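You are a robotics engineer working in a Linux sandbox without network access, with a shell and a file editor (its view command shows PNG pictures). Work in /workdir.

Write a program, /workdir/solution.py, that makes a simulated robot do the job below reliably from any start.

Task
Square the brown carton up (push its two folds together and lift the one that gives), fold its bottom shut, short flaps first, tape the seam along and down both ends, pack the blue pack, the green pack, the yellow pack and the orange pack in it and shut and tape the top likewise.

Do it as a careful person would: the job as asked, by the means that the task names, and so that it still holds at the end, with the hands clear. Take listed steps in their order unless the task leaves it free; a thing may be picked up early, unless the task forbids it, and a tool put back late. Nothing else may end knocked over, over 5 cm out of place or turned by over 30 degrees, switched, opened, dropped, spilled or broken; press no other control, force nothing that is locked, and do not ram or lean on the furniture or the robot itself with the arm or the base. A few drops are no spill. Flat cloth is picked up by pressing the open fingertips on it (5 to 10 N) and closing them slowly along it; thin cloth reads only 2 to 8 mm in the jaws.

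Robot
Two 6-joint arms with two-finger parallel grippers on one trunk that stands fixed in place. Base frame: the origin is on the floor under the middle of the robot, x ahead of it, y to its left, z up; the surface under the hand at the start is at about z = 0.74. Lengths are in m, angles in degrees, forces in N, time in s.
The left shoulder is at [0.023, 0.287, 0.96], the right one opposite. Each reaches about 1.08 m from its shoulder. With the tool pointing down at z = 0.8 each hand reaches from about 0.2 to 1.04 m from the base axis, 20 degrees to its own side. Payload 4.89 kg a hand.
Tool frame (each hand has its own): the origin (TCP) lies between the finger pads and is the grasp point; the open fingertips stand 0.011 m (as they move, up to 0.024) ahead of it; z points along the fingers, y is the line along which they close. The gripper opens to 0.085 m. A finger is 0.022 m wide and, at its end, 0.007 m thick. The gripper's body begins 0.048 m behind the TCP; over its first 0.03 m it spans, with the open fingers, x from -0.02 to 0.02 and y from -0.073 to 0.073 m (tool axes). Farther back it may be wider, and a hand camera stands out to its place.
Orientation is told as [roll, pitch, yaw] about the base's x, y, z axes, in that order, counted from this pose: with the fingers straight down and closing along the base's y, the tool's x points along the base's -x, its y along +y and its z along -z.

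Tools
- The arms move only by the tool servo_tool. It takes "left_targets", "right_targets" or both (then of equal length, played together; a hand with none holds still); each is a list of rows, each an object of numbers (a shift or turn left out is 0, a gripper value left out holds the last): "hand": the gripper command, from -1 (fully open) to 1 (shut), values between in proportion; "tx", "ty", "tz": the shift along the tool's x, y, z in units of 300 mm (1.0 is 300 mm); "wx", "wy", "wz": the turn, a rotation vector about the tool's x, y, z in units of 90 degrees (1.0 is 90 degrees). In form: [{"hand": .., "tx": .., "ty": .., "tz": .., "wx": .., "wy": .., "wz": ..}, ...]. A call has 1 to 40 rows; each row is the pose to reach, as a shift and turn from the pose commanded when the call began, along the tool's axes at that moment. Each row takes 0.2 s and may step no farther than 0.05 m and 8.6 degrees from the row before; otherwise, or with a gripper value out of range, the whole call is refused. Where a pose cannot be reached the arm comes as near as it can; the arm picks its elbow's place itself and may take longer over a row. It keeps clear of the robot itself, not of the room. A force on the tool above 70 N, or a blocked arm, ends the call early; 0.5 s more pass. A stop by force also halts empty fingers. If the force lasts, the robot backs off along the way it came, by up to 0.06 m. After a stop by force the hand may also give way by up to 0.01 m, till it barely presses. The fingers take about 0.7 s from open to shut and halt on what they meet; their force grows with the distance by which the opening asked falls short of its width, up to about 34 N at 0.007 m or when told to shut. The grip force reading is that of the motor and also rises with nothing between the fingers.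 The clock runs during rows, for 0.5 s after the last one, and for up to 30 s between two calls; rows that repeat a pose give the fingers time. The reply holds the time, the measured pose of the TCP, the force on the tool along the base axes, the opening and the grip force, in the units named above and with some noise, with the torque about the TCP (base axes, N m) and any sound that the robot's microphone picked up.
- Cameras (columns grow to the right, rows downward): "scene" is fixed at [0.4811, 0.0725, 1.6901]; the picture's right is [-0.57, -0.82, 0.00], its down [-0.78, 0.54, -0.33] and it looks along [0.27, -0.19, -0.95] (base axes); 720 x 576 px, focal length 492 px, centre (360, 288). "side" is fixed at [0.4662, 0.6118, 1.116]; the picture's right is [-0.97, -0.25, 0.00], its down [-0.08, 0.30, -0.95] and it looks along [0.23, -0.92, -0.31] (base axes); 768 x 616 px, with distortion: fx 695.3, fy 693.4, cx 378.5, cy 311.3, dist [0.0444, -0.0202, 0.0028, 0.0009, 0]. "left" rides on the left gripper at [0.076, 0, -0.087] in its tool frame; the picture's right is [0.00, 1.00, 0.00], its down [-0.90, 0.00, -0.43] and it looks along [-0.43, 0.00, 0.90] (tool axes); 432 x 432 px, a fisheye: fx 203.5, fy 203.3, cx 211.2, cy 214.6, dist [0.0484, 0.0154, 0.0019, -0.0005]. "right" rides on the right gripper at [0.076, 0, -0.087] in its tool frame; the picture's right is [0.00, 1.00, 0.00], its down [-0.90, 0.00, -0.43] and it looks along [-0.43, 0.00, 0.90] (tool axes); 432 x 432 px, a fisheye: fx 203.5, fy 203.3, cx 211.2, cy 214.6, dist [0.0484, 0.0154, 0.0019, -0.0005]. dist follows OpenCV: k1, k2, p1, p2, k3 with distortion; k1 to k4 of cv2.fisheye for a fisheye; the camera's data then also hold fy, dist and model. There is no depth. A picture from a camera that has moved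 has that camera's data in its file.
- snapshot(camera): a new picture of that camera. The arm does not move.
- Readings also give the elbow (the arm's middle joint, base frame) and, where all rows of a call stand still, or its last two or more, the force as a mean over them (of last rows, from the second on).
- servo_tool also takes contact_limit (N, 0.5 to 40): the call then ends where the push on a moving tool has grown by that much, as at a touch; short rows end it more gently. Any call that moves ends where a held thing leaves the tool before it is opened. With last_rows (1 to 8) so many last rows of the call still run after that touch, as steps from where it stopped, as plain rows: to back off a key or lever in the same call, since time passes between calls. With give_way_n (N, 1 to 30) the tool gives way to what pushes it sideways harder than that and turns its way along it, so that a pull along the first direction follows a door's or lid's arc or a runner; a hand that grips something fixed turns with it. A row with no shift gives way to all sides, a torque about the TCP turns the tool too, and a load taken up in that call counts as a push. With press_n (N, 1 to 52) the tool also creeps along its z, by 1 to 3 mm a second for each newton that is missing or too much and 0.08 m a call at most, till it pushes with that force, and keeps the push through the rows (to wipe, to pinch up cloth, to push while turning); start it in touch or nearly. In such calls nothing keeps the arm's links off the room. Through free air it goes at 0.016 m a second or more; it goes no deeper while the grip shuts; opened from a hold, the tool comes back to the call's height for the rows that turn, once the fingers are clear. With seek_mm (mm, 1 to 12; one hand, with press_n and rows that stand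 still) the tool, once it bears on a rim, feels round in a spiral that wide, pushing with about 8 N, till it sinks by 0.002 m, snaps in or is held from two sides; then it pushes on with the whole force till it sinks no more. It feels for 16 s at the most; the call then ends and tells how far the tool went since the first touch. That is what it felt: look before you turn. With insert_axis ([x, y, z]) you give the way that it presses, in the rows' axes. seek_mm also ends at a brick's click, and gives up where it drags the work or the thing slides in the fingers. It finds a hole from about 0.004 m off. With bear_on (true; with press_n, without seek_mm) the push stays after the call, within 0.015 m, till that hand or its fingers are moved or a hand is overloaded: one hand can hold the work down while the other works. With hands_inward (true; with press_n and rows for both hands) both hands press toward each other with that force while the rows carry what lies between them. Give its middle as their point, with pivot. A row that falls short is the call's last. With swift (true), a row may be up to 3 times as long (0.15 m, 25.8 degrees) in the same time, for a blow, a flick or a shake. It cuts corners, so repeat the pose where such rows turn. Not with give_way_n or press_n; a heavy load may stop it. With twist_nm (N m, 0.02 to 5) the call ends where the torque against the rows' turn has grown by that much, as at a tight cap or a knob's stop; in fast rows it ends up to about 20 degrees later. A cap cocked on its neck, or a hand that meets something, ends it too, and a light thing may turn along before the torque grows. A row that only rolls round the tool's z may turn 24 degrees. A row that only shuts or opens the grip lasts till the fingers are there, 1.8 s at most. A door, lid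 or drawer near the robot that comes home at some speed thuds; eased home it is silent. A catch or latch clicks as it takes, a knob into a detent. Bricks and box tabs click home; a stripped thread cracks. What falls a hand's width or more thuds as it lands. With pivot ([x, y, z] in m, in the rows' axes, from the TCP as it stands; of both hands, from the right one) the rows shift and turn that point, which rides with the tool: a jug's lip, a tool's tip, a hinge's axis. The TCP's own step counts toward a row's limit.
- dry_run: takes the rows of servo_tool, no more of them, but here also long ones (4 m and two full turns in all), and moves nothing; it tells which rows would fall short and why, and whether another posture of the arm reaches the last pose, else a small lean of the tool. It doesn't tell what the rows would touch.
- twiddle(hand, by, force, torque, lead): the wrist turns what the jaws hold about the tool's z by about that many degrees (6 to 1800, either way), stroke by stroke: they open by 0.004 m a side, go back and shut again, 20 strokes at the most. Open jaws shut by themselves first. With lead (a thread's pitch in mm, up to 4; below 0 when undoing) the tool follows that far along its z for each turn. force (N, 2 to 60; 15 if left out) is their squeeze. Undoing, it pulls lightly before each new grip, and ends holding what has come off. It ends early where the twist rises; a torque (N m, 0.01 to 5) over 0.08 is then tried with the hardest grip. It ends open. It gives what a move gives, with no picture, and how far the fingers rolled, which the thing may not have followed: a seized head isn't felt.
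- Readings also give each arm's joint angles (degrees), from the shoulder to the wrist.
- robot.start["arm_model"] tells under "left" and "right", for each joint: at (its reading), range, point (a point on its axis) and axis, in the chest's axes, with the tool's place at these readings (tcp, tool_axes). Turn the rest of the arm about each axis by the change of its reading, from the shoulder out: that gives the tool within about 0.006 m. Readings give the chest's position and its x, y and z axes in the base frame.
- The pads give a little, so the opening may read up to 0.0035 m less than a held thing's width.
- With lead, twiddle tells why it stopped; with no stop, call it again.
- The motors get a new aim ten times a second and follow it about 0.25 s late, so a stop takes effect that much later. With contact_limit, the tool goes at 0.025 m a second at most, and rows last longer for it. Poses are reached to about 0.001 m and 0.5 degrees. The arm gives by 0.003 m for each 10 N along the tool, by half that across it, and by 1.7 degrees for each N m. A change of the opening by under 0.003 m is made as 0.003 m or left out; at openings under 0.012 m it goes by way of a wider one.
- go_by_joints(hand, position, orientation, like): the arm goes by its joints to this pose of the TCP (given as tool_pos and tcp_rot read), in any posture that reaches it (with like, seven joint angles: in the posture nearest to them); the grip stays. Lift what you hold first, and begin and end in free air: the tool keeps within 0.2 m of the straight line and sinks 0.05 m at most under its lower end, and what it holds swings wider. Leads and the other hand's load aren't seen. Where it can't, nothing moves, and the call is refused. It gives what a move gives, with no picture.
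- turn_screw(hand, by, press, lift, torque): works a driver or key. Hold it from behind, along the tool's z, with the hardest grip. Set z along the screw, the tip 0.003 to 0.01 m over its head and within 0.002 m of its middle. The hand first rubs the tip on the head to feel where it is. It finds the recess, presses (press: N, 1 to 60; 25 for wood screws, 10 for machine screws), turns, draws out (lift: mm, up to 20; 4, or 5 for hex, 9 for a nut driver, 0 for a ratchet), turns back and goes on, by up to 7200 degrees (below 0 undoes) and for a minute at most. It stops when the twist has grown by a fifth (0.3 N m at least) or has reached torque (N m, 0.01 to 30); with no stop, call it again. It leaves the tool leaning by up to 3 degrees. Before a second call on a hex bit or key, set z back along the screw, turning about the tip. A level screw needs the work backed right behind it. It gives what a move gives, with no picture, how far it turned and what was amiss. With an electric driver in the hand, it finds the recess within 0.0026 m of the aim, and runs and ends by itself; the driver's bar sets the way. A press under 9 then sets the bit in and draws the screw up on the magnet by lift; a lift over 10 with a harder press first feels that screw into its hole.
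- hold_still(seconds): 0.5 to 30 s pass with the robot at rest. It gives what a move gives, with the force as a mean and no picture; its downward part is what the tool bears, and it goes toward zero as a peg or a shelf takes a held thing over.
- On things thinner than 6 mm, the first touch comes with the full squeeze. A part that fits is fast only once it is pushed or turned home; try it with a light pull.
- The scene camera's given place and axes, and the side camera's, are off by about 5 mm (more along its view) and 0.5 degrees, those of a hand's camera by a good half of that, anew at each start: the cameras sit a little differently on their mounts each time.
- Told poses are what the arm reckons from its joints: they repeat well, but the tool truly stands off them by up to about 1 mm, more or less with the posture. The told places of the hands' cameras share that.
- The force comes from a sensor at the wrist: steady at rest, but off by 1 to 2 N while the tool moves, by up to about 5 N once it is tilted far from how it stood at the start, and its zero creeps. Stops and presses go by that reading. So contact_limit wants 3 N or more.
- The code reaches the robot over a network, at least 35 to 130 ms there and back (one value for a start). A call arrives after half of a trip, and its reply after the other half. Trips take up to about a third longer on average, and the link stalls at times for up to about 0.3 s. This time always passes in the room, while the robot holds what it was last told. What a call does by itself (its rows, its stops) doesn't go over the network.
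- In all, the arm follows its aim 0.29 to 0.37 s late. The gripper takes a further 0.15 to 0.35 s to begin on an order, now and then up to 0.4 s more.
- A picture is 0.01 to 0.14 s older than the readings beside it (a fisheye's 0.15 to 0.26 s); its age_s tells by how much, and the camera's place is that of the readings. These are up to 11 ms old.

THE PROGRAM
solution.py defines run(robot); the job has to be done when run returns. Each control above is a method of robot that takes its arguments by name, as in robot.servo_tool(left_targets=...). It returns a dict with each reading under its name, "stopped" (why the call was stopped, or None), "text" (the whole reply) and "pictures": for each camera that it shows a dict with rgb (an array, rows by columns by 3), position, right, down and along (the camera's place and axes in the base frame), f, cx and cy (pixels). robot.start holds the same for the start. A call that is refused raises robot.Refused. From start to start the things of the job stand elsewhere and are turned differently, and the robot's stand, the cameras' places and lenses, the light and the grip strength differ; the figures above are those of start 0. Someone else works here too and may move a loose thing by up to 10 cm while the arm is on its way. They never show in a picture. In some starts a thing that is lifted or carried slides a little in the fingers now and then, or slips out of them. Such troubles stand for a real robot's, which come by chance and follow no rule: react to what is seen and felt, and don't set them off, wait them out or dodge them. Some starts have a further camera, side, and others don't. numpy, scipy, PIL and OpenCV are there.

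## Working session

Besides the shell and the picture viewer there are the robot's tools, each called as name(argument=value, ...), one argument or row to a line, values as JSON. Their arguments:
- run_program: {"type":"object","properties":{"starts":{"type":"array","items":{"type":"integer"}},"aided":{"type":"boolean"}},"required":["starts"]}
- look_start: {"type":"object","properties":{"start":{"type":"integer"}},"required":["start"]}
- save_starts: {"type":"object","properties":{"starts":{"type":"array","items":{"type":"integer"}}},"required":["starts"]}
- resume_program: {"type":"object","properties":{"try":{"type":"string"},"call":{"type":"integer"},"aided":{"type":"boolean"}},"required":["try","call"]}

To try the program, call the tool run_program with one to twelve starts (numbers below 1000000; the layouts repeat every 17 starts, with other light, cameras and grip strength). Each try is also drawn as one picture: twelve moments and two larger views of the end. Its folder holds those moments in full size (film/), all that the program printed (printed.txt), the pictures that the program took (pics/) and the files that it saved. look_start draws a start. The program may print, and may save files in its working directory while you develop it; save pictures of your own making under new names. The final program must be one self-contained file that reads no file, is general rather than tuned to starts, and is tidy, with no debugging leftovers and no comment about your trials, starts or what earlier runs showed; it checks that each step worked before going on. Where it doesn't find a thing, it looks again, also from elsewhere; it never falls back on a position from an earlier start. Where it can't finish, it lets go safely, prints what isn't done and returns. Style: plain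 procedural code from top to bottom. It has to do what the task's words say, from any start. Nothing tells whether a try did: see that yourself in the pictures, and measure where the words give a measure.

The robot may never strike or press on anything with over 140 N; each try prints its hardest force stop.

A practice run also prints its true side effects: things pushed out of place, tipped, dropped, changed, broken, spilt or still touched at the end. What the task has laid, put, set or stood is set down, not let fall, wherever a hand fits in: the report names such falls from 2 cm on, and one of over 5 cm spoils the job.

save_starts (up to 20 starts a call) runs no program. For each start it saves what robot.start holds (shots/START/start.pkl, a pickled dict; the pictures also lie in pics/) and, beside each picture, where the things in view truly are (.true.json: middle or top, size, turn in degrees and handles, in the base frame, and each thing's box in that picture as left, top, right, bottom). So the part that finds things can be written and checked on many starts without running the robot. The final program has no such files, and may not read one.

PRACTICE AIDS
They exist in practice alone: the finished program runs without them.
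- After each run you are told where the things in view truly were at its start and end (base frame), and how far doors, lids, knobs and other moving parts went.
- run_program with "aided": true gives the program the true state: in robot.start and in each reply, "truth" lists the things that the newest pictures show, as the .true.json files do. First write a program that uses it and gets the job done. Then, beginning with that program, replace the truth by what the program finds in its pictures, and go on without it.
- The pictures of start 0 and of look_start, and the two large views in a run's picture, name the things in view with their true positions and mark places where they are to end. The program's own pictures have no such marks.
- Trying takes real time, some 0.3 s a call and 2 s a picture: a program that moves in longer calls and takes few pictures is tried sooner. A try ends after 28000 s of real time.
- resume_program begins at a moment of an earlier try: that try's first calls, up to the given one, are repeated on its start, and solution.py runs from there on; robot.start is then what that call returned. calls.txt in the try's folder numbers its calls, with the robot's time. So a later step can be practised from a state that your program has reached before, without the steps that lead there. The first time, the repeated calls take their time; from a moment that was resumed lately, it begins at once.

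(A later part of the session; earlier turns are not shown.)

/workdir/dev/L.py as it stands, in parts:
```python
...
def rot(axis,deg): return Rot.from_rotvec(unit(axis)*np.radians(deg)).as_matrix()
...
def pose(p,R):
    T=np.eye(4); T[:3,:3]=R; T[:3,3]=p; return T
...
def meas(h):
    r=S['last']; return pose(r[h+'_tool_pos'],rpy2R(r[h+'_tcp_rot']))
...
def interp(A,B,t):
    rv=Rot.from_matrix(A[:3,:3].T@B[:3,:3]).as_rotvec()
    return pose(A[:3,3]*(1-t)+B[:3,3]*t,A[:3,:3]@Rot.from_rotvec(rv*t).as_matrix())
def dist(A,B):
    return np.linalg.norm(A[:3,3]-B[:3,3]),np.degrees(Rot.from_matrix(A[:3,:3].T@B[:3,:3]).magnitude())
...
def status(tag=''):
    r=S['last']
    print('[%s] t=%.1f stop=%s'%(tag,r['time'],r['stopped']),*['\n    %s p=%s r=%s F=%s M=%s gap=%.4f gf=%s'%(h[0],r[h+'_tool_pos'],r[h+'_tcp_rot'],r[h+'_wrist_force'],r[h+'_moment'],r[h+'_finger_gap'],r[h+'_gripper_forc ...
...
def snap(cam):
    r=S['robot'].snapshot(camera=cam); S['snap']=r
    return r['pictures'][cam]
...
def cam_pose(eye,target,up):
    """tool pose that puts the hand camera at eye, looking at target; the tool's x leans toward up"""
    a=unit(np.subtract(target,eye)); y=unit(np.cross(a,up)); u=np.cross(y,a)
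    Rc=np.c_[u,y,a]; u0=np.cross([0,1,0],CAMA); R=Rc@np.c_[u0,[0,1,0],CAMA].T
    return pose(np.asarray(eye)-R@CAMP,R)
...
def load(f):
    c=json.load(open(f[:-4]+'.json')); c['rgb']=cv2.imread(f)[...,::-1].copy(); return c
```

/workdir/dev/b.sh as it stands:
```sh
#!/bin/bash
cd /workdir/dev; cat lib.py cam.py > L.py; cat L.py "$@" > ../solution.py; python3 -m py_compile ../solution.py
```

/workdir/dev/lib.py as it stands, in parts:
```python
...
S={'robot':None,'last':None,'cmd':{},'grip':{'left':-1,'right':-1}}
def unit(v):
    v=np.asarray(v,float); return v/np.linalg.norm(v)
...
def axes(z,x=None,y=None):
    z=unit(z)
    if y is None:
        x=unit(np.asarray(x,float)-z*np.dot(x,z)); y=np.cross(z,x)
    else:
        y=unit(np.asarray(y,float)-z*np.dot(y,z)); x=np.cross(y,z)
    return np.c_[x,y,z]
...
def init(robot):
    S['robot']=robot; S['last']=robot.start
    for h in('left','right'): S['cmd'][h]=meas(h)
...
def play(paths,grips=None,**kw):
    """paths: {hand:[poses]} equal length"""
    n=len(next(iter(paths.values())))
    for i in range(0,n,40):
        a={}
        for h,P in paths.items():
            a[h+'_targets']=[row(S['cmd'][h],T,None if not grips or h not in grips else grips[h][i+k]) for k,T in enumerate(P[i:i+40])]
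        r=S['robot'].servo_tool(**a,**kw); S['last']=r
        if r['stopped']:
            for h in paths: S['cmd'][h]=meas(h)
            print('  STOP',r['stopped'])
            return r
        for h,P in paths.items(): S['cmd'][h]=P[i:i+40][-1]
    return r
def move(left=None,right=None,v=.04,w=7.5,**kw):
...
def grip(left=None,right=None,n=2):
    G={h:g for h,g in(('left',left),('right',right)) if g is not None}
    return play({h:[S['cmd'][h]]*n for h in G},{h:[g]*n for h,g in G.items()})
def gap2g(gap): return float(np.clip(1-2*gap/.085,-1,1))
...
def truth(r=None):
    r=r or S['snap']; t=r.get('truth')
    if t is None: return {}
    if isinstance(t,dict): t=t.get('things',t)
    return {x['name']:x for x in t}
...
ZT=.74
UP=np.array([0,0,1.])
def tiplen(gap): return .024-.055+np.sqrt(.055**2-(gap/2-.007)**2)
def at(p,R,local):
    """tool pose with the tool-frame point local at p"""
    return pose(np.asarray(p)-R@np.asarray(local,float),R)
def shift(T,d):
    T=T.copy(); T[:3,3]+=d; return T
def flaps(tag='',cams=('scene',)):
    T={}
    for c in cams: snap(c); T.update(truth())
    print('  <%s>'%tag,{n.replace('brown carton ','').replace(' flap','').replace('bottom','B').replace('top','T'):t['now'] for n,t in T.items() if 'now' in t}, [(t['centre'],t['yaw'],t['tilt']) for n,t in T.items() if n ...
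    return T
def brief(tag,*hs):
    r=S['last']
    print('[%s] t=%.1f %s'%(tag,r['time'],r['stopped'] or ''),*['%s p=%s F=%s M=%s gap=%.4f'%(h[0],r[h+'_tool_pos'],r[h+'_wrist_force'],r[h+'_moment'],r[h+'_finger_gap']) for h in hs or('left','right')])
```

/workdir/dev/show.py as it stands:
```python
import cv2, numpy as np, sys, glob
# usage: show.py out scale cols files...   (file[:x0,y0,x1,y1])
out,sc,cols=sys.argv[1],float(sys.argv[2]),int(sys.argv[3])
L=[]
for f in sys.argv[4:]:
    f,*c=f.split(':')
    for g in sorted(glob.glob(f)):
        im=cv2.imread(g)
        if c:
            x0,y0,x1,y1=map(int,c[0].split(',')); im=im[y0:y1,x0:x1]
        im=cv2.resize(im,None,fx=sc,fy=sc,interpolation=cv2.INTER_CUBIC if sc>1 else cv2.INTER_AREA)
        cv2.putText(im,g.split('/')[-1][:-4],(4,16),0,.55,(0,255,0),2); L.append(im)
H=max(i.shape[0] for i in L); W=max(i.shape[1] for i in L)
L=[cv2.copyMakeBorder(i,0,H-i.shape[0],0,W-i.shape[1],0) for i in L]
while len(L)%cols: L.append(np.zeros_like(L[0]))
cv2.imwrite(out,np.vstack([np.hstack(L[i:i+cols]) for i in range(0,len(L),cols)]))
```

resume_program(
  try="003_start3",
  call=24,
  aided=true,
)

```text
start 3: the program ran to its end; ended at 47 s after 8 calls; force stops 0; side effects: none; picture: runs/004_start3/film.png
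truly, at the start (base frame, m): brown carton middle [0.714, -0.076, 0.742], turned -88.0 degrees; blue pack middle [0.682, 0.174, 0.757], turned -83.0 degrees; brown carton inside top [0.672, -0.077, 0.818], turned -88.0 degrees; green pack middle [0.806, 0.1, 0.755], turned 136.0 degrees; yellow pack middle [0.885, 0.236, 0.753], turned -180.0 degrees; orange pack middle [0.774, 0.201, 0.754], turned 86.0 degrees; brown carton back bottom flap middle [0.633, -0.229, 0.751], turned to 0.0 degrees (shut 90.0, open 0.0); brown carton right bottom flap middle [0.638, -0.259, 0.744], turned to -0.0 degrees (shut 90.0, open 0.0); brown carton back wall middle [0.72, -0.226, 0.751], turned to 178.0 degrees (shut 90.0, open 0.0); brown carton right wall middle [0.721, -0.256, 0.744], turned to 2.0 degrees (shut 90.0, open 0.0); brown carton front bottom flap middle [0.628, -0.079, 0.742], turned to 0.0 degrees (shut 90.0, open 0.0); brown carton left bottom flap middle [0.631, -0.049, 0.748], turned to 0.0 degrees (shut 90.0, open 0.0); brown carton back top flap middle [0.806, -0.222, 0.751], turned to 0.0 degrees (shut 90.0, open 0.0); brown carton right top flap middle [0.803, -0.253, 0.744], turned to -0.0 degrees (shut 90.0, open 0.0); brown carton left wall middle [0.713, -0.046, 0.748], turned to 2.0 degrees (shut 90.0, open 0.0); brown carton front top flap middle [0.801, -0.073, 0.742], turned to 0.0 degrees (shut 90.0, open 0.0)
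truly, at the end (base frame, m): brown carton middle [0.714, -0.052, 0.742], turned -88.0 degrees; blue pack middle [0.682, 0.174, 0.757], turned -83.0 degrees; brown carton inside top [0.672, -0.053, 0.818], turned -88.0 degrees; green pack middle [0.806, 0.1, 0.755], turned 136.0 degrees; yellow pack middle [0.885, 0.236, 0.753], turned -180.0 degrees; orange pack middle [0.774, 0.201, 0.754], turned 86.0 degrees; brown carton back wall middle [0.718, -0.191, 0.802], turned to 157.9 degrees (shut 90.0, open 0.0); brown carton right wall middle [0.719, -0.227, 0.77], turned to 22.1 degrees (shut 90.0, open 0.0); brown carton back top flap middle [0.805, -0.188, 0.802], turned to 0.0 degrees (shut 90.0, open 0.0); brown carton back bottom flap middle [0.632, -0.193, 0.802], turned to 0.0 degrees (shut 90.0, open 0.0); brown carton right top flap middle [0.802, -0.224, 0.77], turned to -0.0 degrees (shut 90.0, open 0.0); brown carton right bottom flap middle [0.637, -0.229, 0.77], turned to -0.0 degrees (shut 90.0, open 0.0); red tape gun middle [0.838, -0.416, 0.769], turned 31.0 degrees; brown carton left wall middle [0.713, -0.016, 0.774], turned to 22.1 degrees (shut 90.0, open 0.0); brown carton left bottom flap middle [0.631, -0.018, 0.774], turned to 0.0 degrees (shut 90.0, open 0.0); brown carton left top flap middle [0.795, -0.013, 0.774], turned to 0.0 degrees (shut 90.0, open 0.0)
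truly, parts that move: brown carton back bottom flap turns from 90 (shut) to 0 (open) degrees: 0 at the start, 0 to 0 on the way, 0 at the end; brown carton right bottom flap turns from 90 (shut) to 0 (open) degrees: -0 at the start, -0 to -0 on the way, -0 at the end; brown carton back wall turns from 90 (shut) to 0 (open) degrees: 178 at the start, 105.2 to 178 on the way, 157.9 at the end; brown carton right wall turns from 90 (shut) to 0 (open) degrees: 2 at the start, 2 to 74.8 on the way, 22.1 at the end; brown carton front bottom flap turns from 90 (shut) to 0 (open) degrees: 0 at the start, 0 to 0 on the way, 0 at the end; brown carton left bottom flap turns from 90 (shut) to 0 (open) degrees: 0 at the start, 0 to 0 on the way, 0 at the end; brown carton back top flap turns from 90 (shut) to 0 (open) degrees: 0 at the start, 0 to 0 on the way, 0 at the end; brown carton right top flap turns from 90 (shut) to 0 (open) degrees: -0 at the start, -0 to -0 on the way, -0 at the end
[off] t=31.2  l p=[0.7093, 0.0461, 0.7635] F=[-0.3, 1.0, 0.2] M=[0.02, -0.02, 0.05] gap=0.0504 r p=[0.7209, -0.2572, 0.9241] F=[0.3, -0.6, -0.7] M=[-0.07, 0.05, 0.02] gap=0.0504
  <free> {'left wall': 56.0, 'right wall': 56.0, 'left B': 0.0, 'left T': 0.0, 'back wall': 124.0, 'right B': -0.0, 'right T': -0.0, 'back B': 0.0, 'back T': 0.0, 'front B': 0.0} [([0.715, -0.075, 0.755], -88.0, 7)]
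  <free+10> {'left wall': 56.0, 'right wall': 56.0, 'left B': 0.0, 'left T': 0.0, 'back wall': 124.0, 'right B': -0.0, 'right T': -0.0, 'back B': 0.0, 'back T': 0.0, 'front B': 0.0} [([0.715, -0.075, 0.755], -88.0, 7)]
  <free> {'back wall': 157.9, 'right wall': 22.1, 'back B': 0.0, 'back T': 0.0, 'right B': -0.0, 'right T': -0.0, 'left wall': 22.1, 'front B': 0.0, 'front T': 0.0} [([0.714, -0.052, 0.742], -88.0, 0)]
{'brown carton': (None, [0.714, -0.052, 0.742], None), 'brown carton inside': (None, None, None), 'brown carton back wall': ([0.721, -0.296, 0.8], [0.718, -0.191, 0.802], None), 'brown carton right wall': ([0.717, -0.157, 0.743], [0.719, -0.227, 0.77], None), 'brown carton back bottom flap': ([0.67, -0.192, 0.802], [0.632, -0.193, 0.802], [[0.603, -0.228, 0.802]]), 'brown carton back top flap': ([0.766, -0.189, 0.802], [0.805, -0.188, 0.802], [[0.834, -0.187, 0.802]]), 'brown carton right bottom flap': ([0.675, -0.228, 0.77], [0.637, -0.229, 0.77], [[0.607, -0.208, 0.761]]), 'brown carton right top flap': ([0.764, -0.226, 0.77], [0.802, -0.224, 0.77], [[0.831, -0.224, 0.77]]), 'brown carton left wall': ([0.715, -0.086, 0.8], [0.713, -0.016, 0.774], None), 'brown carton front bottom flap': ([0.666, -0.053, 0.742], [0.628, -0.054, 0.742], [[0.597, -0.021, 0.742]]), 'brown carton front top flap': ([0.762, -0.05, 0.742], [0.8, -0.049, 0.742], [[0.83, -0.048, 0.742]])}
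```

```bash
cd /workdir; sed -i "s/            print('  STOP',r\['stopped'\])/            print('  STOP',r['stopped'][:70])/; s/r\['stopped'\] or ''),\*/(r['stopped'] or '')[:30]),*/" dev/lib.py; cat > dev/e4.py <<'E'
def run(robot):
    init(robot)
    T=truth(robot.start); c=T['brown carton']; o=np.array([*c['centre'][:2],ZT]); a=np.radians(c['yaw'])
    u=np.array([np.cos(a),np.sin(a),0]); v=np.cross(UP,u)
    gap=.05; tl=tiplen(gap)
    grip(left=gap2g(gap),right=gap2g(gap))
    def Lp(uu,z,t):
        t=np.radians(t); return at(o+u*uu+UP*(z+.022*np.sin(t)),axes(u*np.sin(t)-UP*np.cos(t),x=-u),[-.011,0,tl])
    def Rp(uu,z,t):
        t=np.radians(t); return at(o+u*uu+UP*z,axes(u*np.sin(t)-UP*np.cos(t),x=u),[-.011,0,tl-.008])
    def arc(deg,pre):
        b=np.radians(deg); P=np.array([.105+.149*np.cos(b),.003+.149*np.sin(b)]); d=unit(P-[-.105,.003])
        k=np.clip((deg-70)/15,0,1); d=unit(d*(1-k)+k*np.array([.2,1]))
        P=P-d*pre
        return Rp(P[0],P[1],np.clip((deg-10)*.55,0,42))
    move(left=Lp(-.115,.12,0),right=Rp(.262,.12,0))
    move(left=Lp(-.115,.001,0),right=Rp(.262,.009,0),v=.02); brief('near')
    move(left=Lp(-.103,.001,0),right=Rp(.245,.009,0),v=.002); brief('push')
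    move(left=Lp(-.100,.001,0),right=Rp(.241,.009,0),v=.002); brief('push'); flaps('pushed',('side',))
    for deg in (10,20,35,50,65,80,88):
        move(right=arc(deg,.011 if deg<30 else .004),left=Lp(-.102,.001,np.clip((deg-50)*.6,0,20)),v=.008); brief(deg)
        flaps(deg,('side',))
    move(left=shift(S['cmd']['left'],-u*.05+UP*.05),v=.01); brief('off');flaps(deg,('side',))
    move(left=shift(S['cmd']['left'],-u*.15+UP*.15))
    for deg in (100,120,140):
        move(right=arc(deg,.003),v=.008); brief(deg,'right'); flaps(deg,('side',))
    for deg in (120,100,90):
        move(right=arc(deg,-.002),v=.008); brief(deg,'right'); flaps(deg,('side',))
    move(right=shift(S['cmd']['right'],UP*.03),v=.005); flaps('free',('side',))
E
dev/b.sh e4.py
```

```text
(no output)
```

run_program(
  starts=[3],
  aided=true,
)

```text
start 3: the program ran to its end; ended at 43 s after 37 calls; force stops 0; side effects: none; picture: runs/005_start3/film.png
truly, at the start (base frame, m): brown carton middle [0.714, -0.076, 0.742], turned -88.0 degrees; blue pack middle [0.682, 0.174, 0.757], turned -83.0 degrees; brown carton inside top [0.672, -0.077, 0.818], turned -88.0 degrees; green pack middle [0.806, 0.1, 0.755], turned 136.0 degrees; yellow pack middle [0.885, 0.236, 0.753], turned -180.0 degrees; orange pack middle [0.774, 0.201, 0.754], turned 86.0 degrees; brown carton back bottom flap middle [0.633, -0.229, 0.751], turned to 0.0 degrees (shut 90.0, open 0.0); brown carton right bottom flap middle [0.638, -0.259, 0.744], turned to -0.0 degrees (shut 90.0, open 0.0); brown carton back wall middle [0.72, -0.226, 0.751], turned to 178.0 degrees (shut 90.0, open 0.0); brown carton right wall middle [0.721, -0.256, 0.744], turned to 2.0 degrees (shut 90.0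, open 0.0); brown carton front bottom flap middle [0.628, -0.079, 0.742], turned to 0.0 degrees (shut 90.0, open 0.0); brown carton left bottom flap middle [0.631, -0.049, 0.748], turned to 0.0 degrees (shut 90.0, open 0.0); brown carton back top flap middle [0.806, -0.222, 0.751], turned to 0.0 degrees (shut 90.0, open 0.0); brown carton right top flap middle [0.803, -0.253, 0.744], turned to -0.0 degrees (shut 90.0, open 0.0); brown carton left wall middle [0.713, -0.046, 0.748], turned to 2.0 degrees (shut 90.0, open 0.0); brown carton front top flap middle [0.801, -0.073, 0.742], turned to 0.0 degrees (shut 90.0, open 0.0)
truly, at the end (base frame, m): brown carton middle [0.714, -0.054, 0.742], turned -91.0 degrees; blue pack middle [0.682, 0.174, 0.757], turned -83.0 degrees; brown carton inside top [0.672, -0.053, 0.818], turned -91.0 degrees; green pack middle [0.807, 0.106, 0.755], turned 140.0 degrees; yellow pack middle [0.885, 0.236, 0.753], turned -180.0 degrees; orange pack middle [0.774, 0.201, 0.754], turned 86.0 degrees; brown carton back wall middle [0.713, -0.081, 0.893], turned to 100.6 degrees (shut 90.0, open 0.0); brown carton right wall middle [0.712, -0.174, 0.817], turned to 79.4 degrees (shut 90.0, open 0.0); brown carton back top flap middle [0.8, -0.083, 0.894], turned to -1.3 degrees (shut 90.0, open 0.0); brown carton back bottom flap middle [0.627, -0.08, 0.893], turned to 0.0 degrees (shut 90.0, open 0.0); brown carton right top flap middle [0.794, -0.176, 0.817], turned to -0.0 degrees (shut 90.0, open 0.0); brown carton right bottom flap middle [0.629, -0.173, 0.817], turned to -0.0 degrees (shut 90.0, open 0.0); brown carton front top flap middle [0.8, -0.056, 0.742], turned to 0.1 degrees (shut 90.0, open 0.0); brown carton left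 wall middle [0.716, 0.039, 0.818], turned to 79.4 degrees (shut 90.0, open 0.0); brown carton front bottom flap middle [0.628, -0.052, 0.742], turned to 1.0 degrees (shut 90.0, open 0.0); brown carton left bottom flap middle [0.633, 0.041, 0.818], turned to -0.0 degrees (shut 90.0, open 0.0)
truly, parts that move: brown carton back bottom flap turns from 90 (shut) to 0 (open) degrees: 0 at the start, 0 to 0 on the way, 0 at the end; brown carton right bottom flap turns from 90 (shut) to 0 (open) degrees: -0 at the start, -0 to -0 on the way, -0 at the end; brown carton back wall turns from 90 (shut) to 0 (open) degrees: 178 at the start, 45 to 178 on the way, 100.6 at the end; brown carton right wall turns from 90 (shut) to 0 (open) degrees: 2 at the start, 2 to 135 on the way, 79.4 at the end; brown carton front bottom flap turns from 90 (shut) to 0 (open) degrees: 0 at the start, 0 to 1 on the way, 1 at the end; brown carton left bottom flap turns from 90 (shut) to 0 (open) degrees: 0 at the start, 0 to 0 on the way, -0 at the end; brown carton back top flap turns from 90 (shut) to 0 (open) degrees: 0 at the start, -3.7 to 0 on the way, -1.3 at the end; brown carton right top flap turns from 90 (shut) to 0 (open) degrees: -0 at the start, -0 to -0 on the way, -0 at the end
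747], -88.0, 3)]
[off] t=25.8  l p=[0.7079, 0.0932, 0.8142] F=[-0.6, -0.4, 0.1] M=[0.08, -0.06, 0.04] gap=0.0504 r p=[0.7179, -0.1851, 0.9054] F=[1.2, 0.9, 2.2] M=[-0.32, 0.07, 0.0] gap=0.0504
  <88> {'left wall': 92.4, 'right wall': 92.4, 'left T': 0.0, 'left B': 0.0, 'back wall': 87.6, 'right B': -0.0, 'right T': -0.0, 'back B': 0.0, 'back T': 0.0, 'front T': 0.1} [([0.715, -0.08, 0.742], -88.0, 0)]
[100] t=29.5  r p=[0.7162, -0.1541, 0.9041] F=[-0.3, 1.1, 1.3] M=[-0.37, -0.02, 0.05] gap=0.0504
  <100> {'right wall': 97.4, 'back wall': 82.6, 'right B': -0.0, 'right T': -0.0, 'back B': 0.0, 'back T': 0.0, 'front B': 0.1, 'front T': 0.1, 'left wall': 97.4, 'left B': 0.0} [([0.714, -0.061, 0.742], -88.0, 0)]
[120] t=31.8  r p=[0.7145, -0.1053, 0.8858] F=[0.4, 0.3, -0.5] M=[-0.35, 0.04, -0.06] gap=0.0504
  <120> {'right wall': 117.8, 'right B': -0.0, 'right T': -0.0, 'back wall': 62.2, 'back B': 0.0, 'back T': -0.0, 'front B': 0.1, 'front T': 0.1, 'left wall': 117.8, 'left T': 4.5} [([0.713, -0.06, 0.742], -88.0, 0)]
[140] t=34.1  r p=[0.7146, -0.0671, 0.8585] F=[0.2, -6.6, 13.2] M=[-0.62, -0.37, -0.24] gap=0.0507
  <140> {'right wall': 135.0, 'right T': -0.0, 'right B': -0.0, 'back wall': 45.0, 'front T': 0.1, 'back T': -3.7, 'front B': 1.0, 'back B': 0.0, 'left wall': 135.0, 'left T': 7.2} [([0.713, -0.055, 0.742], -92.0, 0)]
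[120] t=36.4  r p=[0.7153, -0.1061, 0.8909] F=[0.3, 1.7, -1.0] M=[-0.38, 0.03, 0.0] gap=0.0504
  <120> {'right wall': 114.9, 'right T': -0.0, 'back wall': 65.1, 'right B': -0.0, 'back T': -1.3, 'back B': 0.0, 'front T': 0.1, 'front B': 1.0, 'left wall': 114.9, 'left T': 1.3} [([0.714, -0.054, 0.742], -91.0, 0)]
[100] t=38.6  r p=[0.7165, -0.1551, 0.9087] F=[0.1, 1.7, -0.4] M=[-0.3, 0.0, 0.04] gap=0.0504
  <100> {'right wall': 93.6, 'back wall': 86.4, 'right T': -0.0, 'right B': -0.0, 'back T': -1.3, 'back B': 0.0, 'front T': 0.1, 'front B': 1.0, 'left wall': 93.6, 'left T': 1.3} [([0.714, -0.054, 0.742], -91.0, 0)]
[90] t=40.3  r p=[0.7176, -0.1802, 0.9113] F=[0.2, 2.5, -0.9] M=[-0.44, 0.03, 0.01] gap=0.0504
  <90> {'right wall': 82.6, 'back wall': 97.4, 'right T': -0.0, 'right B': -0.0, 'back T': -1.3, 'back B': 0.0, 'front T': 0.1, 'front B': 1.0, 'left wall': 82.6, 'left T': 1.3} [([0.714, -0.054, 0.742], -91.0, 0)]
  <free> {'back wall': 100.6, 'right wall': 79.4, 'back T': -1.3, 'back B': 0.0, 'right T': -0.0, 'right B': -0.0, 'front T': 0.1, 'left wall': 79.4, 'front B': 1.0, 'left B': -0.0} [([0.714, -0.054, 0.742], -91.0, 0)]
```

```bash
cd /workdir; R=$(ls -d runs/* | tail -1); sed -E "s/, '(left|right|back|front) [BT]': -?0.0//g" $R/printed.txt | cut -c1-180; python3 dev/show.py dev/v.png .7 5 "$R/pics/0[1-9]*side.png:150,200,650,560"
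```

```text
[near] t=7.0  l p=[0.7097, 0.0494, 0.7621] F=[0.0, -0.2, 0.4] M=[0.04, 0.01, 0.02] gap=0.0504 r p=[0.7239, -0.3485, 0.7619] F=[0.2, 0.2, -0.5] M=[-0.05, 0.03, 0.03] gap=0.0504
[push] t=9.6  l p=[0.7104, 0.0432, 0.7623] F=[-1.1, 16.6, 1.1] M=[0.17, 0.04, -0.12] gap=0.0504 r p=[0.7236, -0.3375, 0.7623] F=[1.5, -16.4, -1.1] M=[-0.32, 0.1, 0.13] gap=0.0504
[push] t=10.7  l p=[0.7109, 0.0434, 0.7621] F=[-1.4, 25.7, 2.1] M=[0.36, 0.04, -0.21] gap=0.0504 r p=[0.7237, -0.337, 0.7624] F=[1.3, -25.5, 0.8] M=[-0.42, 0.07, 0.12] gap=0.0504
  <pushed> {'left wall': 2.0, 'right wall': 2.0, 'back wall': 178.0} [([0.715, -0.072, 0.742], -88.0, 0)]
[10] t=12.2  l p=[0.7105, 0.0442, 0.7625] F=[-0.4, 22.0, 1.5] M=[0.31, 0.05, -0.12] gap=0.0504 r p=[0.7242, -0.3357, 0.7813] F=[0.9, -21.7, -0.3] M=[-0.49, 0.01, 0.12] gap=0.0504
  <10> {'left wall': 2.0, 'right wall': 2.0, 'back wall': 178.0} [([0.715, -0.071, 0.747], -88.0, 3)]
[20] t=13.9  l p=[0.7104, 0.0459, 0.7622] F=[-3.4, 27.0, 2.2] M=[0.39, 0.0, -0.16] gap=0.0504 r p=[0.7237, -0.3298, 0.8082] F=[1.9, -28.8, 2.7] M=[-0.58, 0.22, 0.17] gap=0.0504
  <20> {'left wall': 2.0, 'right wall': 2.0, 'back wall': 178.0} [([0.715, -0.069, 0.755], -88.0, 7)]
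[35] t=15.8  l p=[0.7107, 0.0475, 0.762] F=[-1.9, 31.9, 2.4] M=[0.43, 0.01, -0.23] gap=0.0504 r p=[0.7236, -0.3188, 0.846] F=[2.0, -33.9, 7.2] M=[-0.72, 0.11, 0.15] gap=0.0504
  <35> {'left wall': 2.1, 'right wall': 2.0, 'back wall': 178.0} [([0.715, -0.066, 0.765], -88.0, 13)]
[50] t=17.8  l p=[0.7103, 0.0422, 0.7616] F=[-0.1, 15.7, -0.5] M=[0.22, 0.08, -0.07] gap=0.0504 r p=[0.7222, -0.2824, 0.8758] F=[2.1, -10.3, 8.7] M=[-0.35, 0.23, 0.03] gap=0.0504
  <50> {'left wall': 50.0, 'right wall': 50.0, 'back wall': 130.0, 'front B': 0.1} [([0.715, -0.075, 0.742], -88.0, 0)]
[65] t=19.9  l p=[0.7098, 0.0443, 0.7628] F=[0.0, 12.1, -1.4] M=[0.22, 0.06, 0.02] gap=0.0504 r p=[0.721, -0.2455, 0.8986] F=[0.2, -7.6, 12.8] M=[-0.32, 0.13, 0.06] gap=0.0504
  <65> {'left wall': 67.0, 'right wall': 67.0, 'back wall': 113.0, 'front B': 0.1} [([0.715, -0.076, 0.744], -88.0, 1)]
[80] t=21.8  l p=[0.7095, 0.0434, 0.7641] F=[-0.3, 2.5, -1.8] M=[0.03, -0.02, 0.04] gap=0.0504 r p=[0.719, -0.2057, 0.9049] F=[-0.3, -0.9, 4.2] M=[-0.31, 0.02, 0.04] gap=0.0504
  <80> {'left wall': 86.8, 'right wall': 86.7, 'back wall': 93.3, 'front B': 0.1} [([0.715, -0.08, 0.746], -88.0, 2)]
[88] t=23.3  l p=[0.7103, 0.0461, 0.7648] F=[-1.3, 11.4, -1.0] M=[-1.05, -0.14, 0.02] gap=0.0504 r p=[0.7185, -0.1886, 0.9061] F=[0.9, -8.8, 3.5] M=[-0.41, 0.09, -0.05] gap=0.0504
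  <88> {'left wall': 93.9, 'right wall': 93.9, 'back wall': 86.1, 'front B': 0.1} [([0.715, -0.08, 0.747], -88.0, 3)]
[off] t=25.8  l p=[0.7079, 0.0932, 0.8142] F=[-0.6, -0.4, 0.1] M=[0.08, -0.06, 0.04] gap=0.0504 r p=[0.7179, -0.1851, 0.9054] F=[1.2, 0.9, 2.2] M=[-0.32, 0.07, 0.0] gap=0.0504
  <88> {'left wall': 92.4, 'right wall': 92.4, 'back wall': 87.6, 'front T': 0.1} [([0.715, -0.08, 0.742], -88.0, 0)]
[100] t=29.5  r p=[0.7162, -0.1541, 0.9041] F=[-0.3, 1.1, 1.3] M=[-0.37, -0.02, 0.05] gap=0.0504
  <100> {'right wall': 97.4, 'back wall': 82.6, 'front B': 0.1, 'front T': 0.1, 'left wall': 97.4} [([0.714, -0.061, 0.742], -88.0, 0)]
[120] t=31.8  r p=[0.7145, -0.1053, 0.8858] F=[0.4, 0.3, -0.5] M=[-0.35, 0.04, -0.06] gap=0.0504
  <120> {'right wall': 117.8, 'back wall': 62.2, 'front B': 0.1, 'front T': 0.1, 'left wall': 117.8, 'left T': 4.5} [([0.713, -0.06, 0.742], -88.0, 0)]
[140] t=34.1  r p=[0.7146, -0.0671, 0.8585] F=[0.2, -6.6, 13.2] M=[-0.62, -0.37, -0.24] gap=0.0507
  <140> {'right wall': 135.0, 'back wall': 45.0, 'front T': 0.1, 'back T': -3.7, 'front B': 1.0, 'left wall': 135.0, 'left T': 7.2} [([0.713, -0.055, 0.742], -92.0, 0)]
[120] t=36.4  r p=[0.7153, -0.1061, 0.8909] F=[0.3, 1.7, -1.0] M=[-0.38, 0.03, 0.0] gap=0.0504
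  <120> {'right wall': 114.9, 'back wall': 65.1, 'back T': -1.3, 'front T': 0.1, 'front B': 1.0, 'left wall': 114.9, 'left T': 1.3} [([0.714, -0.054, 0.742], -91.0, 0)]
[100] t=38.6  r p=[0.7165, -0.1551, 0.9087] F=[0.1, 1.7, -0.4] M=[-0.3, 0.0, 0.04] gap=0.0504
  <100> {'right wall': 93.6, 'back wall': 86.4, 'back T': -1.3, 'front T': 0.1, 'front B': 1.0, 'left wall': 93.6, 'left T': 1.3} [([0.714, -0.054, 0.742], -91.0, 0)]
[90] t=40.3  r p=[0.7176, -0.1802, 0.9113] F=[0.2, 2.5, -0.9] M=[-0.44, 0.03, 0.01] gap=0.0504
  <90> {'right wall': 82.6, 'back wall': 97.4, 'back T': -1.3, 'front T': 0.1, 'front B': 1.0, 'left wall': 82.6, 'left T': 1.3} [([0.714, -0.054, 0.742], -91.0, 0)]
  <free> {'back wall': 100.6, 'right wall': 79.4, 'back T': -1.3, 'front T': 0.1, 'left wall': 79.4, 'front B': 1.0} [([0.714, -0.054, 0.742], -91.0, 0)]
```

```bash
cd /workdir
cat > dev/kin.py <<'E'
from L import *
import pickle
ST=pickle.load(open('/workdir/shots/0/start.pkl','rb')); AM=ST['arm_model']; CH=np.array([0,0,.96])
J=[0,1,3,4,5,6]
def fk(h,q):
    m=AM[h]; T=np.eye(4); F=[]; ax=[]; pt=[]
    for k,j in enumerate(J):
        a=unit(m['axis'][j]); p=np.array(m['point'][j])+CH
        ax.append(T[:3,:3]@a); pt.append(T[:3,:3]@p+T[:3,3])
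        R=Rot.from_rotvec(a*np.radians(q[k]-m['at'][j])).as_matrix(); T=T@pose(p-R@p,R)
    U,_,V=np.linalg.svd(np.array(m['tool_axes']).T)
    return T@pose(np.array(m['tcp'])+CH,U@V),np.array(ax),np.array(pt)
def ik(h,T,q):
    q=np.array(q,float); lim=np.array([AM[h]['range'][j] for j in J])
    for it in range(30):
        A,ax,pt=fk(h,q); e=np.r_[T[:3,3]-A[:3,3],.3*Rot.from_matrix(T[:3,:3]@A[:3,:3].T).as_rotvec()]
        if np.linalg.norm(e)<2e-4: break
        Jm=np.vstack([np.cross(ax,A[:3,3]-pt).T,.3*ax.T])
        dq=np.degrees(Jm.T@np.linalg.solve(Jm@Jm.T+1e-5*np.eye(6),e)); dq*=min(1,15/abs(dq).max())
        q=np.clip(q+dq,lim[:,0],lim[:,1])
    return q,np.linalg.norm(e)
def caps(h,q):
    T,ax,pt=fk(h,q); s=1 if h=='left' else -1; n=ax[1]*s   # outward
    tp=lambda *p:(T@[*p,1])[:3]; z=T[:3,2]; w3=tp(0,0,-.242); r=unit(w3-pt[4])
    return [('upper',pt[1],pt[2]-n*.131,.058),('elbow',pt[2]-n*.16,pt[2]+n*.0,.058),('fore',pt[2],pt[3],.042),('w1',pt[3]+n*.02,pt[3]-n*.07,.042),
            ('w2',pt[4]-r*.02,pt[4]+r*.05,.042),('w3',w3-z*.02,w3+z*.08,.042),('hand',tp(0,0,-.15),tp(0,0,-.085),.042),('cam',tp(.04,0,-.12),tp(.078,0,-.095),.024)]
def segd(a,b,c,d):
    t=np.linspace(0,1,12)[:,None]; return np.linalg.norm((a+t*(b-a))[:,None]-(c+t*(d-c))[None],axis=-1).min()
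def armgap(ql,qr):
    return min((segd(a,b,c,d)-r-s,n,m) for n,a,b,r in caps('left',ql) for m,c,d,s in caps('right',qr))
def selfgap(h,q):
    C=caps(h,q); return min((segd(a,b,c,d)-r-s,n,m) for n,a,b,r in C[:3] for m,c,d,s in C[5:])
def q0(h,st=ST): return np.array(st[h+'_joint angles'])[J]
def follow(h,q,poses):
    A=fk(h,q)[0]; out=[]
    for B in poses:
        d,a=dist(A,B); n=int(max(d/.04,a/8))+1; w=0; jump=0
        for k in range(n):
            q2,e=ik(h,interp(A,B,(k+1)/n),q); w=max(w,e); jump=max(jump,abs(q2-q).max()); q=q2
        out.append((q,w,jump)); A=B
    return out
E
cat > dev/e5.py <<'E'
GRIPX=-.062; BETA=38
ROLLER=np.array([.142,-.051,0])
def gun_in_tool():
    b=np.radians(BETA); z=np.array([np.sin(b),0,-np.cos(b)])
    return pose(np.array([GRIPX,-.016,0])-z*.004,axes(z,x=[-1,0,0]))   # tool in gun frame
def work(p,d,theta):
    """tool pose with the roller centre at p, travelling along d, handle leaning theta toward d"""
    t=np.radians(theta); gx=-UP*np.cos(t)-d*np.sin(t); gz=np.cross(UP,d)
    return at(p,np.c_[gx,np.cross(gz,gx),gz],ROLLER)@gun_in_tool()
def run(robot):
    init(robot)
    g=np.array([.838,-.416,.769]); G=pose(g,rot(UP,31)); P=G@gun_in_tool()
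    move(right=shift(P,UP*.12)); grip(right=gap2g(.06)); move(right=P,v=.02); snap('right'); snap('side'); brief('at','right')
    grip(right=1,n=4); status('grip')
    move(right=shift(P,UP*.01),v=.003); brief('lift','right'); snap('right')
    move(right=shift(P,UP*.2),v=.02); robot.hold_still(seconds=1); brief('lift','right'); snap('right'); snap('side'); print(truth().get('red tape gun'))
    d=np.array([-1.,0,0])
    move(right=work([.8,-.22,.93],d,20),w=5); brief('work','right'); snap('right'); snap('side'); print(truth().get('red tape gun'))
    move(right=work([.8,-.22,.78],d,20),v=.02); brief('work','right');
    move(left=cam_pose([.78,-.06,.86],[.8,-.22,.77],[0,0,1])@pose([0,0,0],rot([0,0,1],0)) if False else shift(pose([.8,-.02,.86],axes([0,-.6,-.8],x=[0,-1,0])),0))
    snap('left'); snap('side')
E
dev/b.sh e5.py; cat > dev/t.py <<'E'
from kin import *
exec(open('e5.py').read())
G=pose([.838,-.416,.769],rot(UP,31)); P=G@gun_in_tool(); d=np.array([-1.,0,0])
for q,w,j in follow('right',q0('right'),[shift(P,UP*.12),P,shift(P,UP*.2),work([.8,-.22,.93],d,20),work([.8,-.22,.78],d,20),work([.85,-.15,.88],d,0),work([.85,-.15,.88],d,-40),work([.62,-.15,.88],d,60)]): print(q.round(),round(w,4),round(j),selfgap('right',q),min(min(a[2],b[2])-r for n,a,b,r in caps('right',q)))
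for q,w,j in follow('left',q0('left'),[pose([.8,-.02,.86],axes([0,-.6,-.8],x=[0,-1,0]))]): print(q.round(),round(w,4),round(j))
E
cd dev; python3 t.py | sed 's/np.float64//g'
```

```text
[-24.  33. 102. 159.  60. -48.] 0.0 7 ((0.07079171508053714), 'fore', 'w3') 0.8949953872297822
[-24.  46. 103. 173.  60. -48.] 0.0 4 ((0.07079162113962079), 'fore', 'w3') 0.7749916964874096
[-24.  26.  98. 149.  60. -48.] 0.0 5 ((0.07079162018936777), 'fore', 'w3') 0.9019999999999999
[-11.  22.  81. 108.  36.  71.] 0.0 10 ((0.0656597513339004), 'fore', 'w3') 0.9019999999999999
[-11.  29.  94. 128.  36.  71.] 0.0 5 ((0.06565993575553111), 'fore', 'w3') 0.9019999999999999
[-4. 50. 38. 83. 38. 83.] 0.0001 16 ((0.06615036468942523), 'fore', 'w3') 0.9019999999999999
[ -5. 112.   2. -66.  36.  85.] 0.8851 100 ((0.03924803397912153), 'fore', 'w3') 0.5874241090025695
[-13.  22. 164. -66.  28.  76.] 0.9376 141 ((-0.056771831181834216), 'upper', 'w3') 0.9019999999999999
[ 12.  53.  65. 126.  54. 105.] 0.0 9
```

run_program(
  starts=[3],
  aided=true,
)

```text
start 3: the program ran to its end; ended at 28 s after 19 calls; force stops 0; side effects: pk gun is still touched; picture: runs/006_start3/film.png
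truly, at the start (base frame, m): brown carton middle [0.714, -0.076, 0.742], turned -88.0 degrees; blue pack middle [0.682, 0.174, 0.757], turned -83.0 degrees; brown carton inside top [0.672, -0.077, 0.818], turned -88.0 degrees; green pack middle [0.806, 0.1, 0.755], turned 136.0 degrees; yellow pack middle [0.885, 0.236, 0.753], turned -180.0 degrees; orange pack middle [0.774, 0.201, 0.754], turned 86.0 degrees; brown carton back bottom flap middle [0.633, -0.229, 0.751], turned to 0.0 degrees (shut 90.0, open 0.0); brown carton right bottom flap middle [0.638, -0.259, 0.744], turned to -0.0 degrees (shut 90.0, open 0.0); brown carton back wall middle [0.72, -0.226, 0.751], turned to 178.0 degrees (shut 90.0, open 0.0); brown carton right wall middle [0.721, -0.256, 0.744], turned to 2.0 degrees (shut 90.0, open 0.0); brown carton front bottom flap middle [0.628, -0.079, 0.742], turned to 0.0 degrees (shut 90.0, open 0.0); brown carton left bottom flap middle [0.631, -0.049, 0.748], turned to 0.0 degrees (shut 90.0, open 0.0); brown carton back top flap middle [0.806, -0.222, 0.751], turned to 0.0 degrees (shut 90.0, open 0.0); brown carton right top flap middle [0.803, -0.253, 0.744], turned to -0.0 degrees (shut 90.0, open 0.0); brown carton left wall middle [0.713, -0.046, 0.748], turned to 2.0 degrees (shut 90.0, open 0.0); brown carton front top flap middle [0.801, -0.073, 0.742], turned to 0.0 degrees (shut 90.0, open 0.0)
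truly, at the end (base frame, m): blue pack middle [0.682, 0.174, 0.757], turned -83.0 degrees; brown carton inside top [0.672, -0.077, 0.818], turned -88.0 degrees; green pack middle [0.806, 0.1, 0.755], turned 136.0 degrees; yellow pack middle [0.885, 0.236, 0.753], turned -180.0 degrees; orange pack middle [0.774, 0.201, 0.754], turned 86.0 degrees; red tape gun middle [0.8, -0.208, 0.93], turned 3.0 degrees; brown carton left top flap middle [0.796, -0.043, 0.748], turned to 0.0 degrees (shut 90.0, open 0.0); brown carton front top flap middle [0.801, -0.073, 0.742], turned to 0.0 degrees (shut 90.0, open 0.0); brown carton left wall middle [0.713, -0.046, 0.748], turned to 2.0 degrees (shut 90.0, open 0.0); brown carton left bottom flap middle [0.631, -0.049, 0.748], turned to 0.0 degrees (shut 90.0, open 0.0); brown carton front bottom flap middle [0.628, -0.079, 0.742], turned to 0.0 degrees (shut 90.0, open 0.0); brown carton back top flap middle [0.806, -0.222, 0.751], turned to 0.0 degrees (shut 90.0, open 0.0); brown carton back wall middle [0.72, -0.226, 0.751], turned to 178.0 degrees (shut 90.0, open 0.0); brown carton right top flap middle [0.803, -0.253, 0.744], turned to -0.0 degrees (shut 90.0, open 0.0); brown carton right wall middle [0.721, -0.256, 0.744], turned to 2.0 degrees (shut 90.0, open 0.0); brown carton back bottom flap middle [0.633, -0.229, 0.751], turned to 0.0 degrees (shut 90.0, open 0.0)
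truly, parts that move: brown carton back bottom flap turns from 90 (shut) to 0 (open) degrees: 0 at the start, 0 to 0 on the way, 0 at the end; brown carton right bottom flap turns from 90 (shut) to 0 (open) degrees: -0 at the start, -0 to -0 on the way, -0 at the end; brown carton back wall turns from 90 (shut) to 0 (open) degrees: 178 at the start, 178 to 178 on the way, 178 at the end; brown carton right wall turns from 90 (shut) to 0 (open) degrees: 2 at the start, 2 to 2 on the way, 2 at the end; brown carton front bottom flap turns from 90 (shut) to 0 (open) degrees: 0 at the start, 0 to 0 on the way, 0 at the end; brown carton left bottom flap turns from 90 (shut) to 0 (open) degrees: 0 at the start, 0 to 0 on the way, 0 at the end; brown carton back top flap turns from 90 (shut) to 0 (open) degrees: 0 at the start, 0 to 0 on the way, 0 at the end; brown carton right top flap turns from 90 (shut) to 0 (open) degrees: -0 at the start, -0 to -0 on the way, -0 at the end
[at] t=6.1  r p=[0.7915, -0.4628, 0.7723] F=[0.4, -0.2, -0.5] M=[0.03, 0.01, 0.06] gap=0.0600
[grip] t=8.9 stop=None 
    l p=[0.6, 0.2888, 1.0761] r=[0.0, 0.0, 0.0] F=[-0.1, 0.0, 0.1] M=[0.01, 0.0, 0.01] gap=0.0852 gf=0.1 
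    r p=[0.7914, -0.4629, 0.7721] r=[0.1, -38.1, 30.7] F=[1.0, -0.5, 0.9] M=[0.11, 0.05, -0.06] gap=0.0219 gf=30.7
[lift] t=10.4  r p=[0.7917, -0.4626, 0.7838] F=[0.4, 0.1, -0.5] M=[0.01, 0.01, 0.03] gap=0.0231
[lift] t=13.3  r p=[0.7912, -0.4623, 0.972] F=[0.5, 0.4, -4.6] M=[-0.3, 0.3, 0.01] gap=0.0219
{'name': 'red tape gun', 'centre': [0.838, -0.415, 0.957], 'size': [0.307, 0.125, 0.058], 'yaw': 31.0, 'tilt': 1, 'foot_top_z': [0.926, 0.988], 'handles': [[0.766, -0.477, 0.958]]}
[work] t=21.1  r p=[0.7623, -0.2232, 1.1354] F=[1.2, -0.8, -4.3] M=[0.05, 0.3, 0.12] gap=0.0219
{'name': 'red tape gun', 'centre': [0.8, -0.207, 1.081], 'size': [0.307, 0.125, 0.058], 'yaw': 3.0, 'tilt': 91, 'foot_top_z': [0.915, 1.247], 'handles': [[0.752, -0.209, 1.163]]}
[work] t=23.6  r p=[0.7621, -0.2229, 0.9857] F=[1.5, 0.4, -4.1] M=[-0.08, 0.33, 0.12] gap=0.0219
```

```bash
cd /workdir; R=$(ls -d runs/* | tail -1); python3 dev/show.py dev/v.png 1 4 "$R/pics/00[1-9]_right.png" "$R/pics/0[1-9]*_right.png" "$R/pics/0[1-9]*_left.png" "$R/pics/0[1-9]*side.png:200,130,632,562"; tail -1 $R/calls.txt
```

```text
19 27.4 s snapshot
```

View /workdir/dev/v.png

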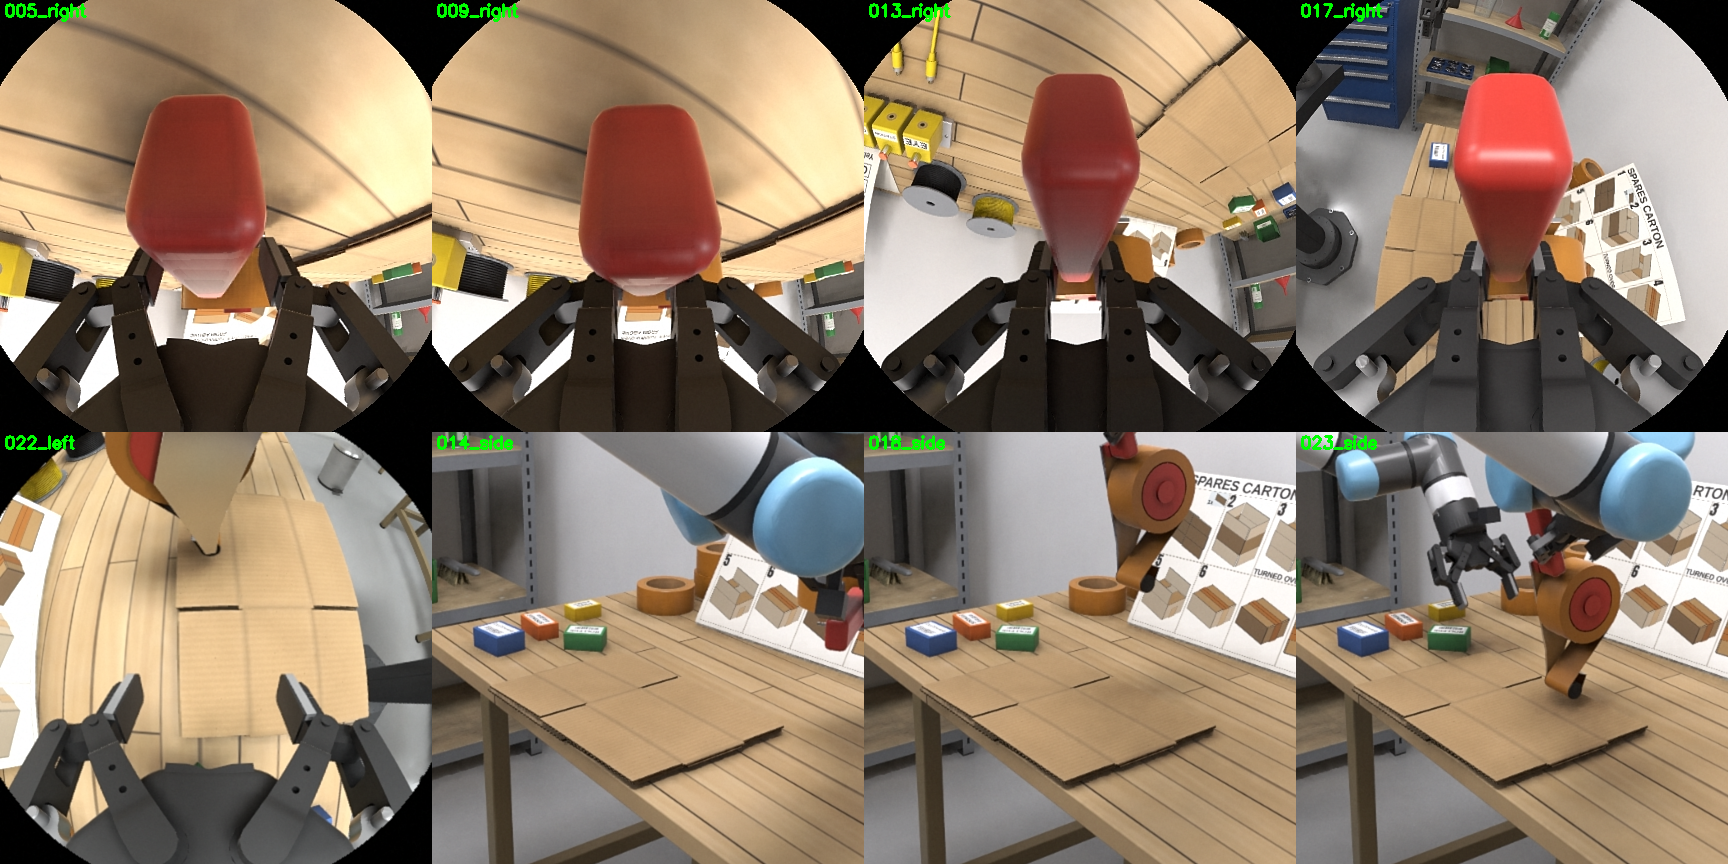

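```bash
cd /workdir; head -10 dev/e5.py | grep -v "^def run" > dev/g.py; cat dev/g.py | tail -3; cat > dev/e6.py <<'E'
def run(robot):
    init(robot)
    d=np.array([-1.,0,0])
    RL=axes([0,-.3,-.95],x=[0,-1,0])
    move(left=at([.72,-.0,.77],RL,[0,0,.011]))
    move(left=at([.72,-.0,.735],RL,[0,0,.011]),contact_limit=15,v=.004); brief('hold','left')
    robot.hold_still(seconds=1); brief('free','right')
    move(right=work([.8,-.22,.755],d,20),v=.003,contact_limit=6); brief('touch','right'); 
    def roller(): return (meas('right')@np.linalg.inv(gun_in_tool())@[*ROLLER,1])[:3]
    z=roller()[2]; print(roller()); snap('side')
    for x in (.79,.77,.74,.71):
        move(right=work([x,-.22,z-.001],d,20),v=.005); brief(x,'right'); snap('side')
    for x,h in ((.70,.01),(.68,.03),(.66,.05)):
        move(right=work([x,-.22,z+h],d,20),v=.005); brief(h,'right'); snap('side')
    for th in (0,-10,-20,-30,-40):
        move(right=work([.66,-.22,z+.05],d,th),v=.02,w=3); brief(th,'right'); snap('side'); print(S['last']['text'].split('\n')[-1][:100] if 'ound' in S['last']['text'] else '')
    move(right=work([.62,-.22,z+.09],d,-30),v=.005); brief('away','right'); snap('side'); snap('left')
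E
dev/b.sh g.py e6.py
```

```text
    """tool pose with the roller centre at p, travelling along d, handle leaning theta toward d"""
    t=np.radians(theta); gx=-UP*np.cos(t)-d*np.sin(t); gz=np.cross(UP,d)
    return at(p,np.c_[gx,np.cross(gz,gx),gz],ROLLER)@gun_in_tool()
```

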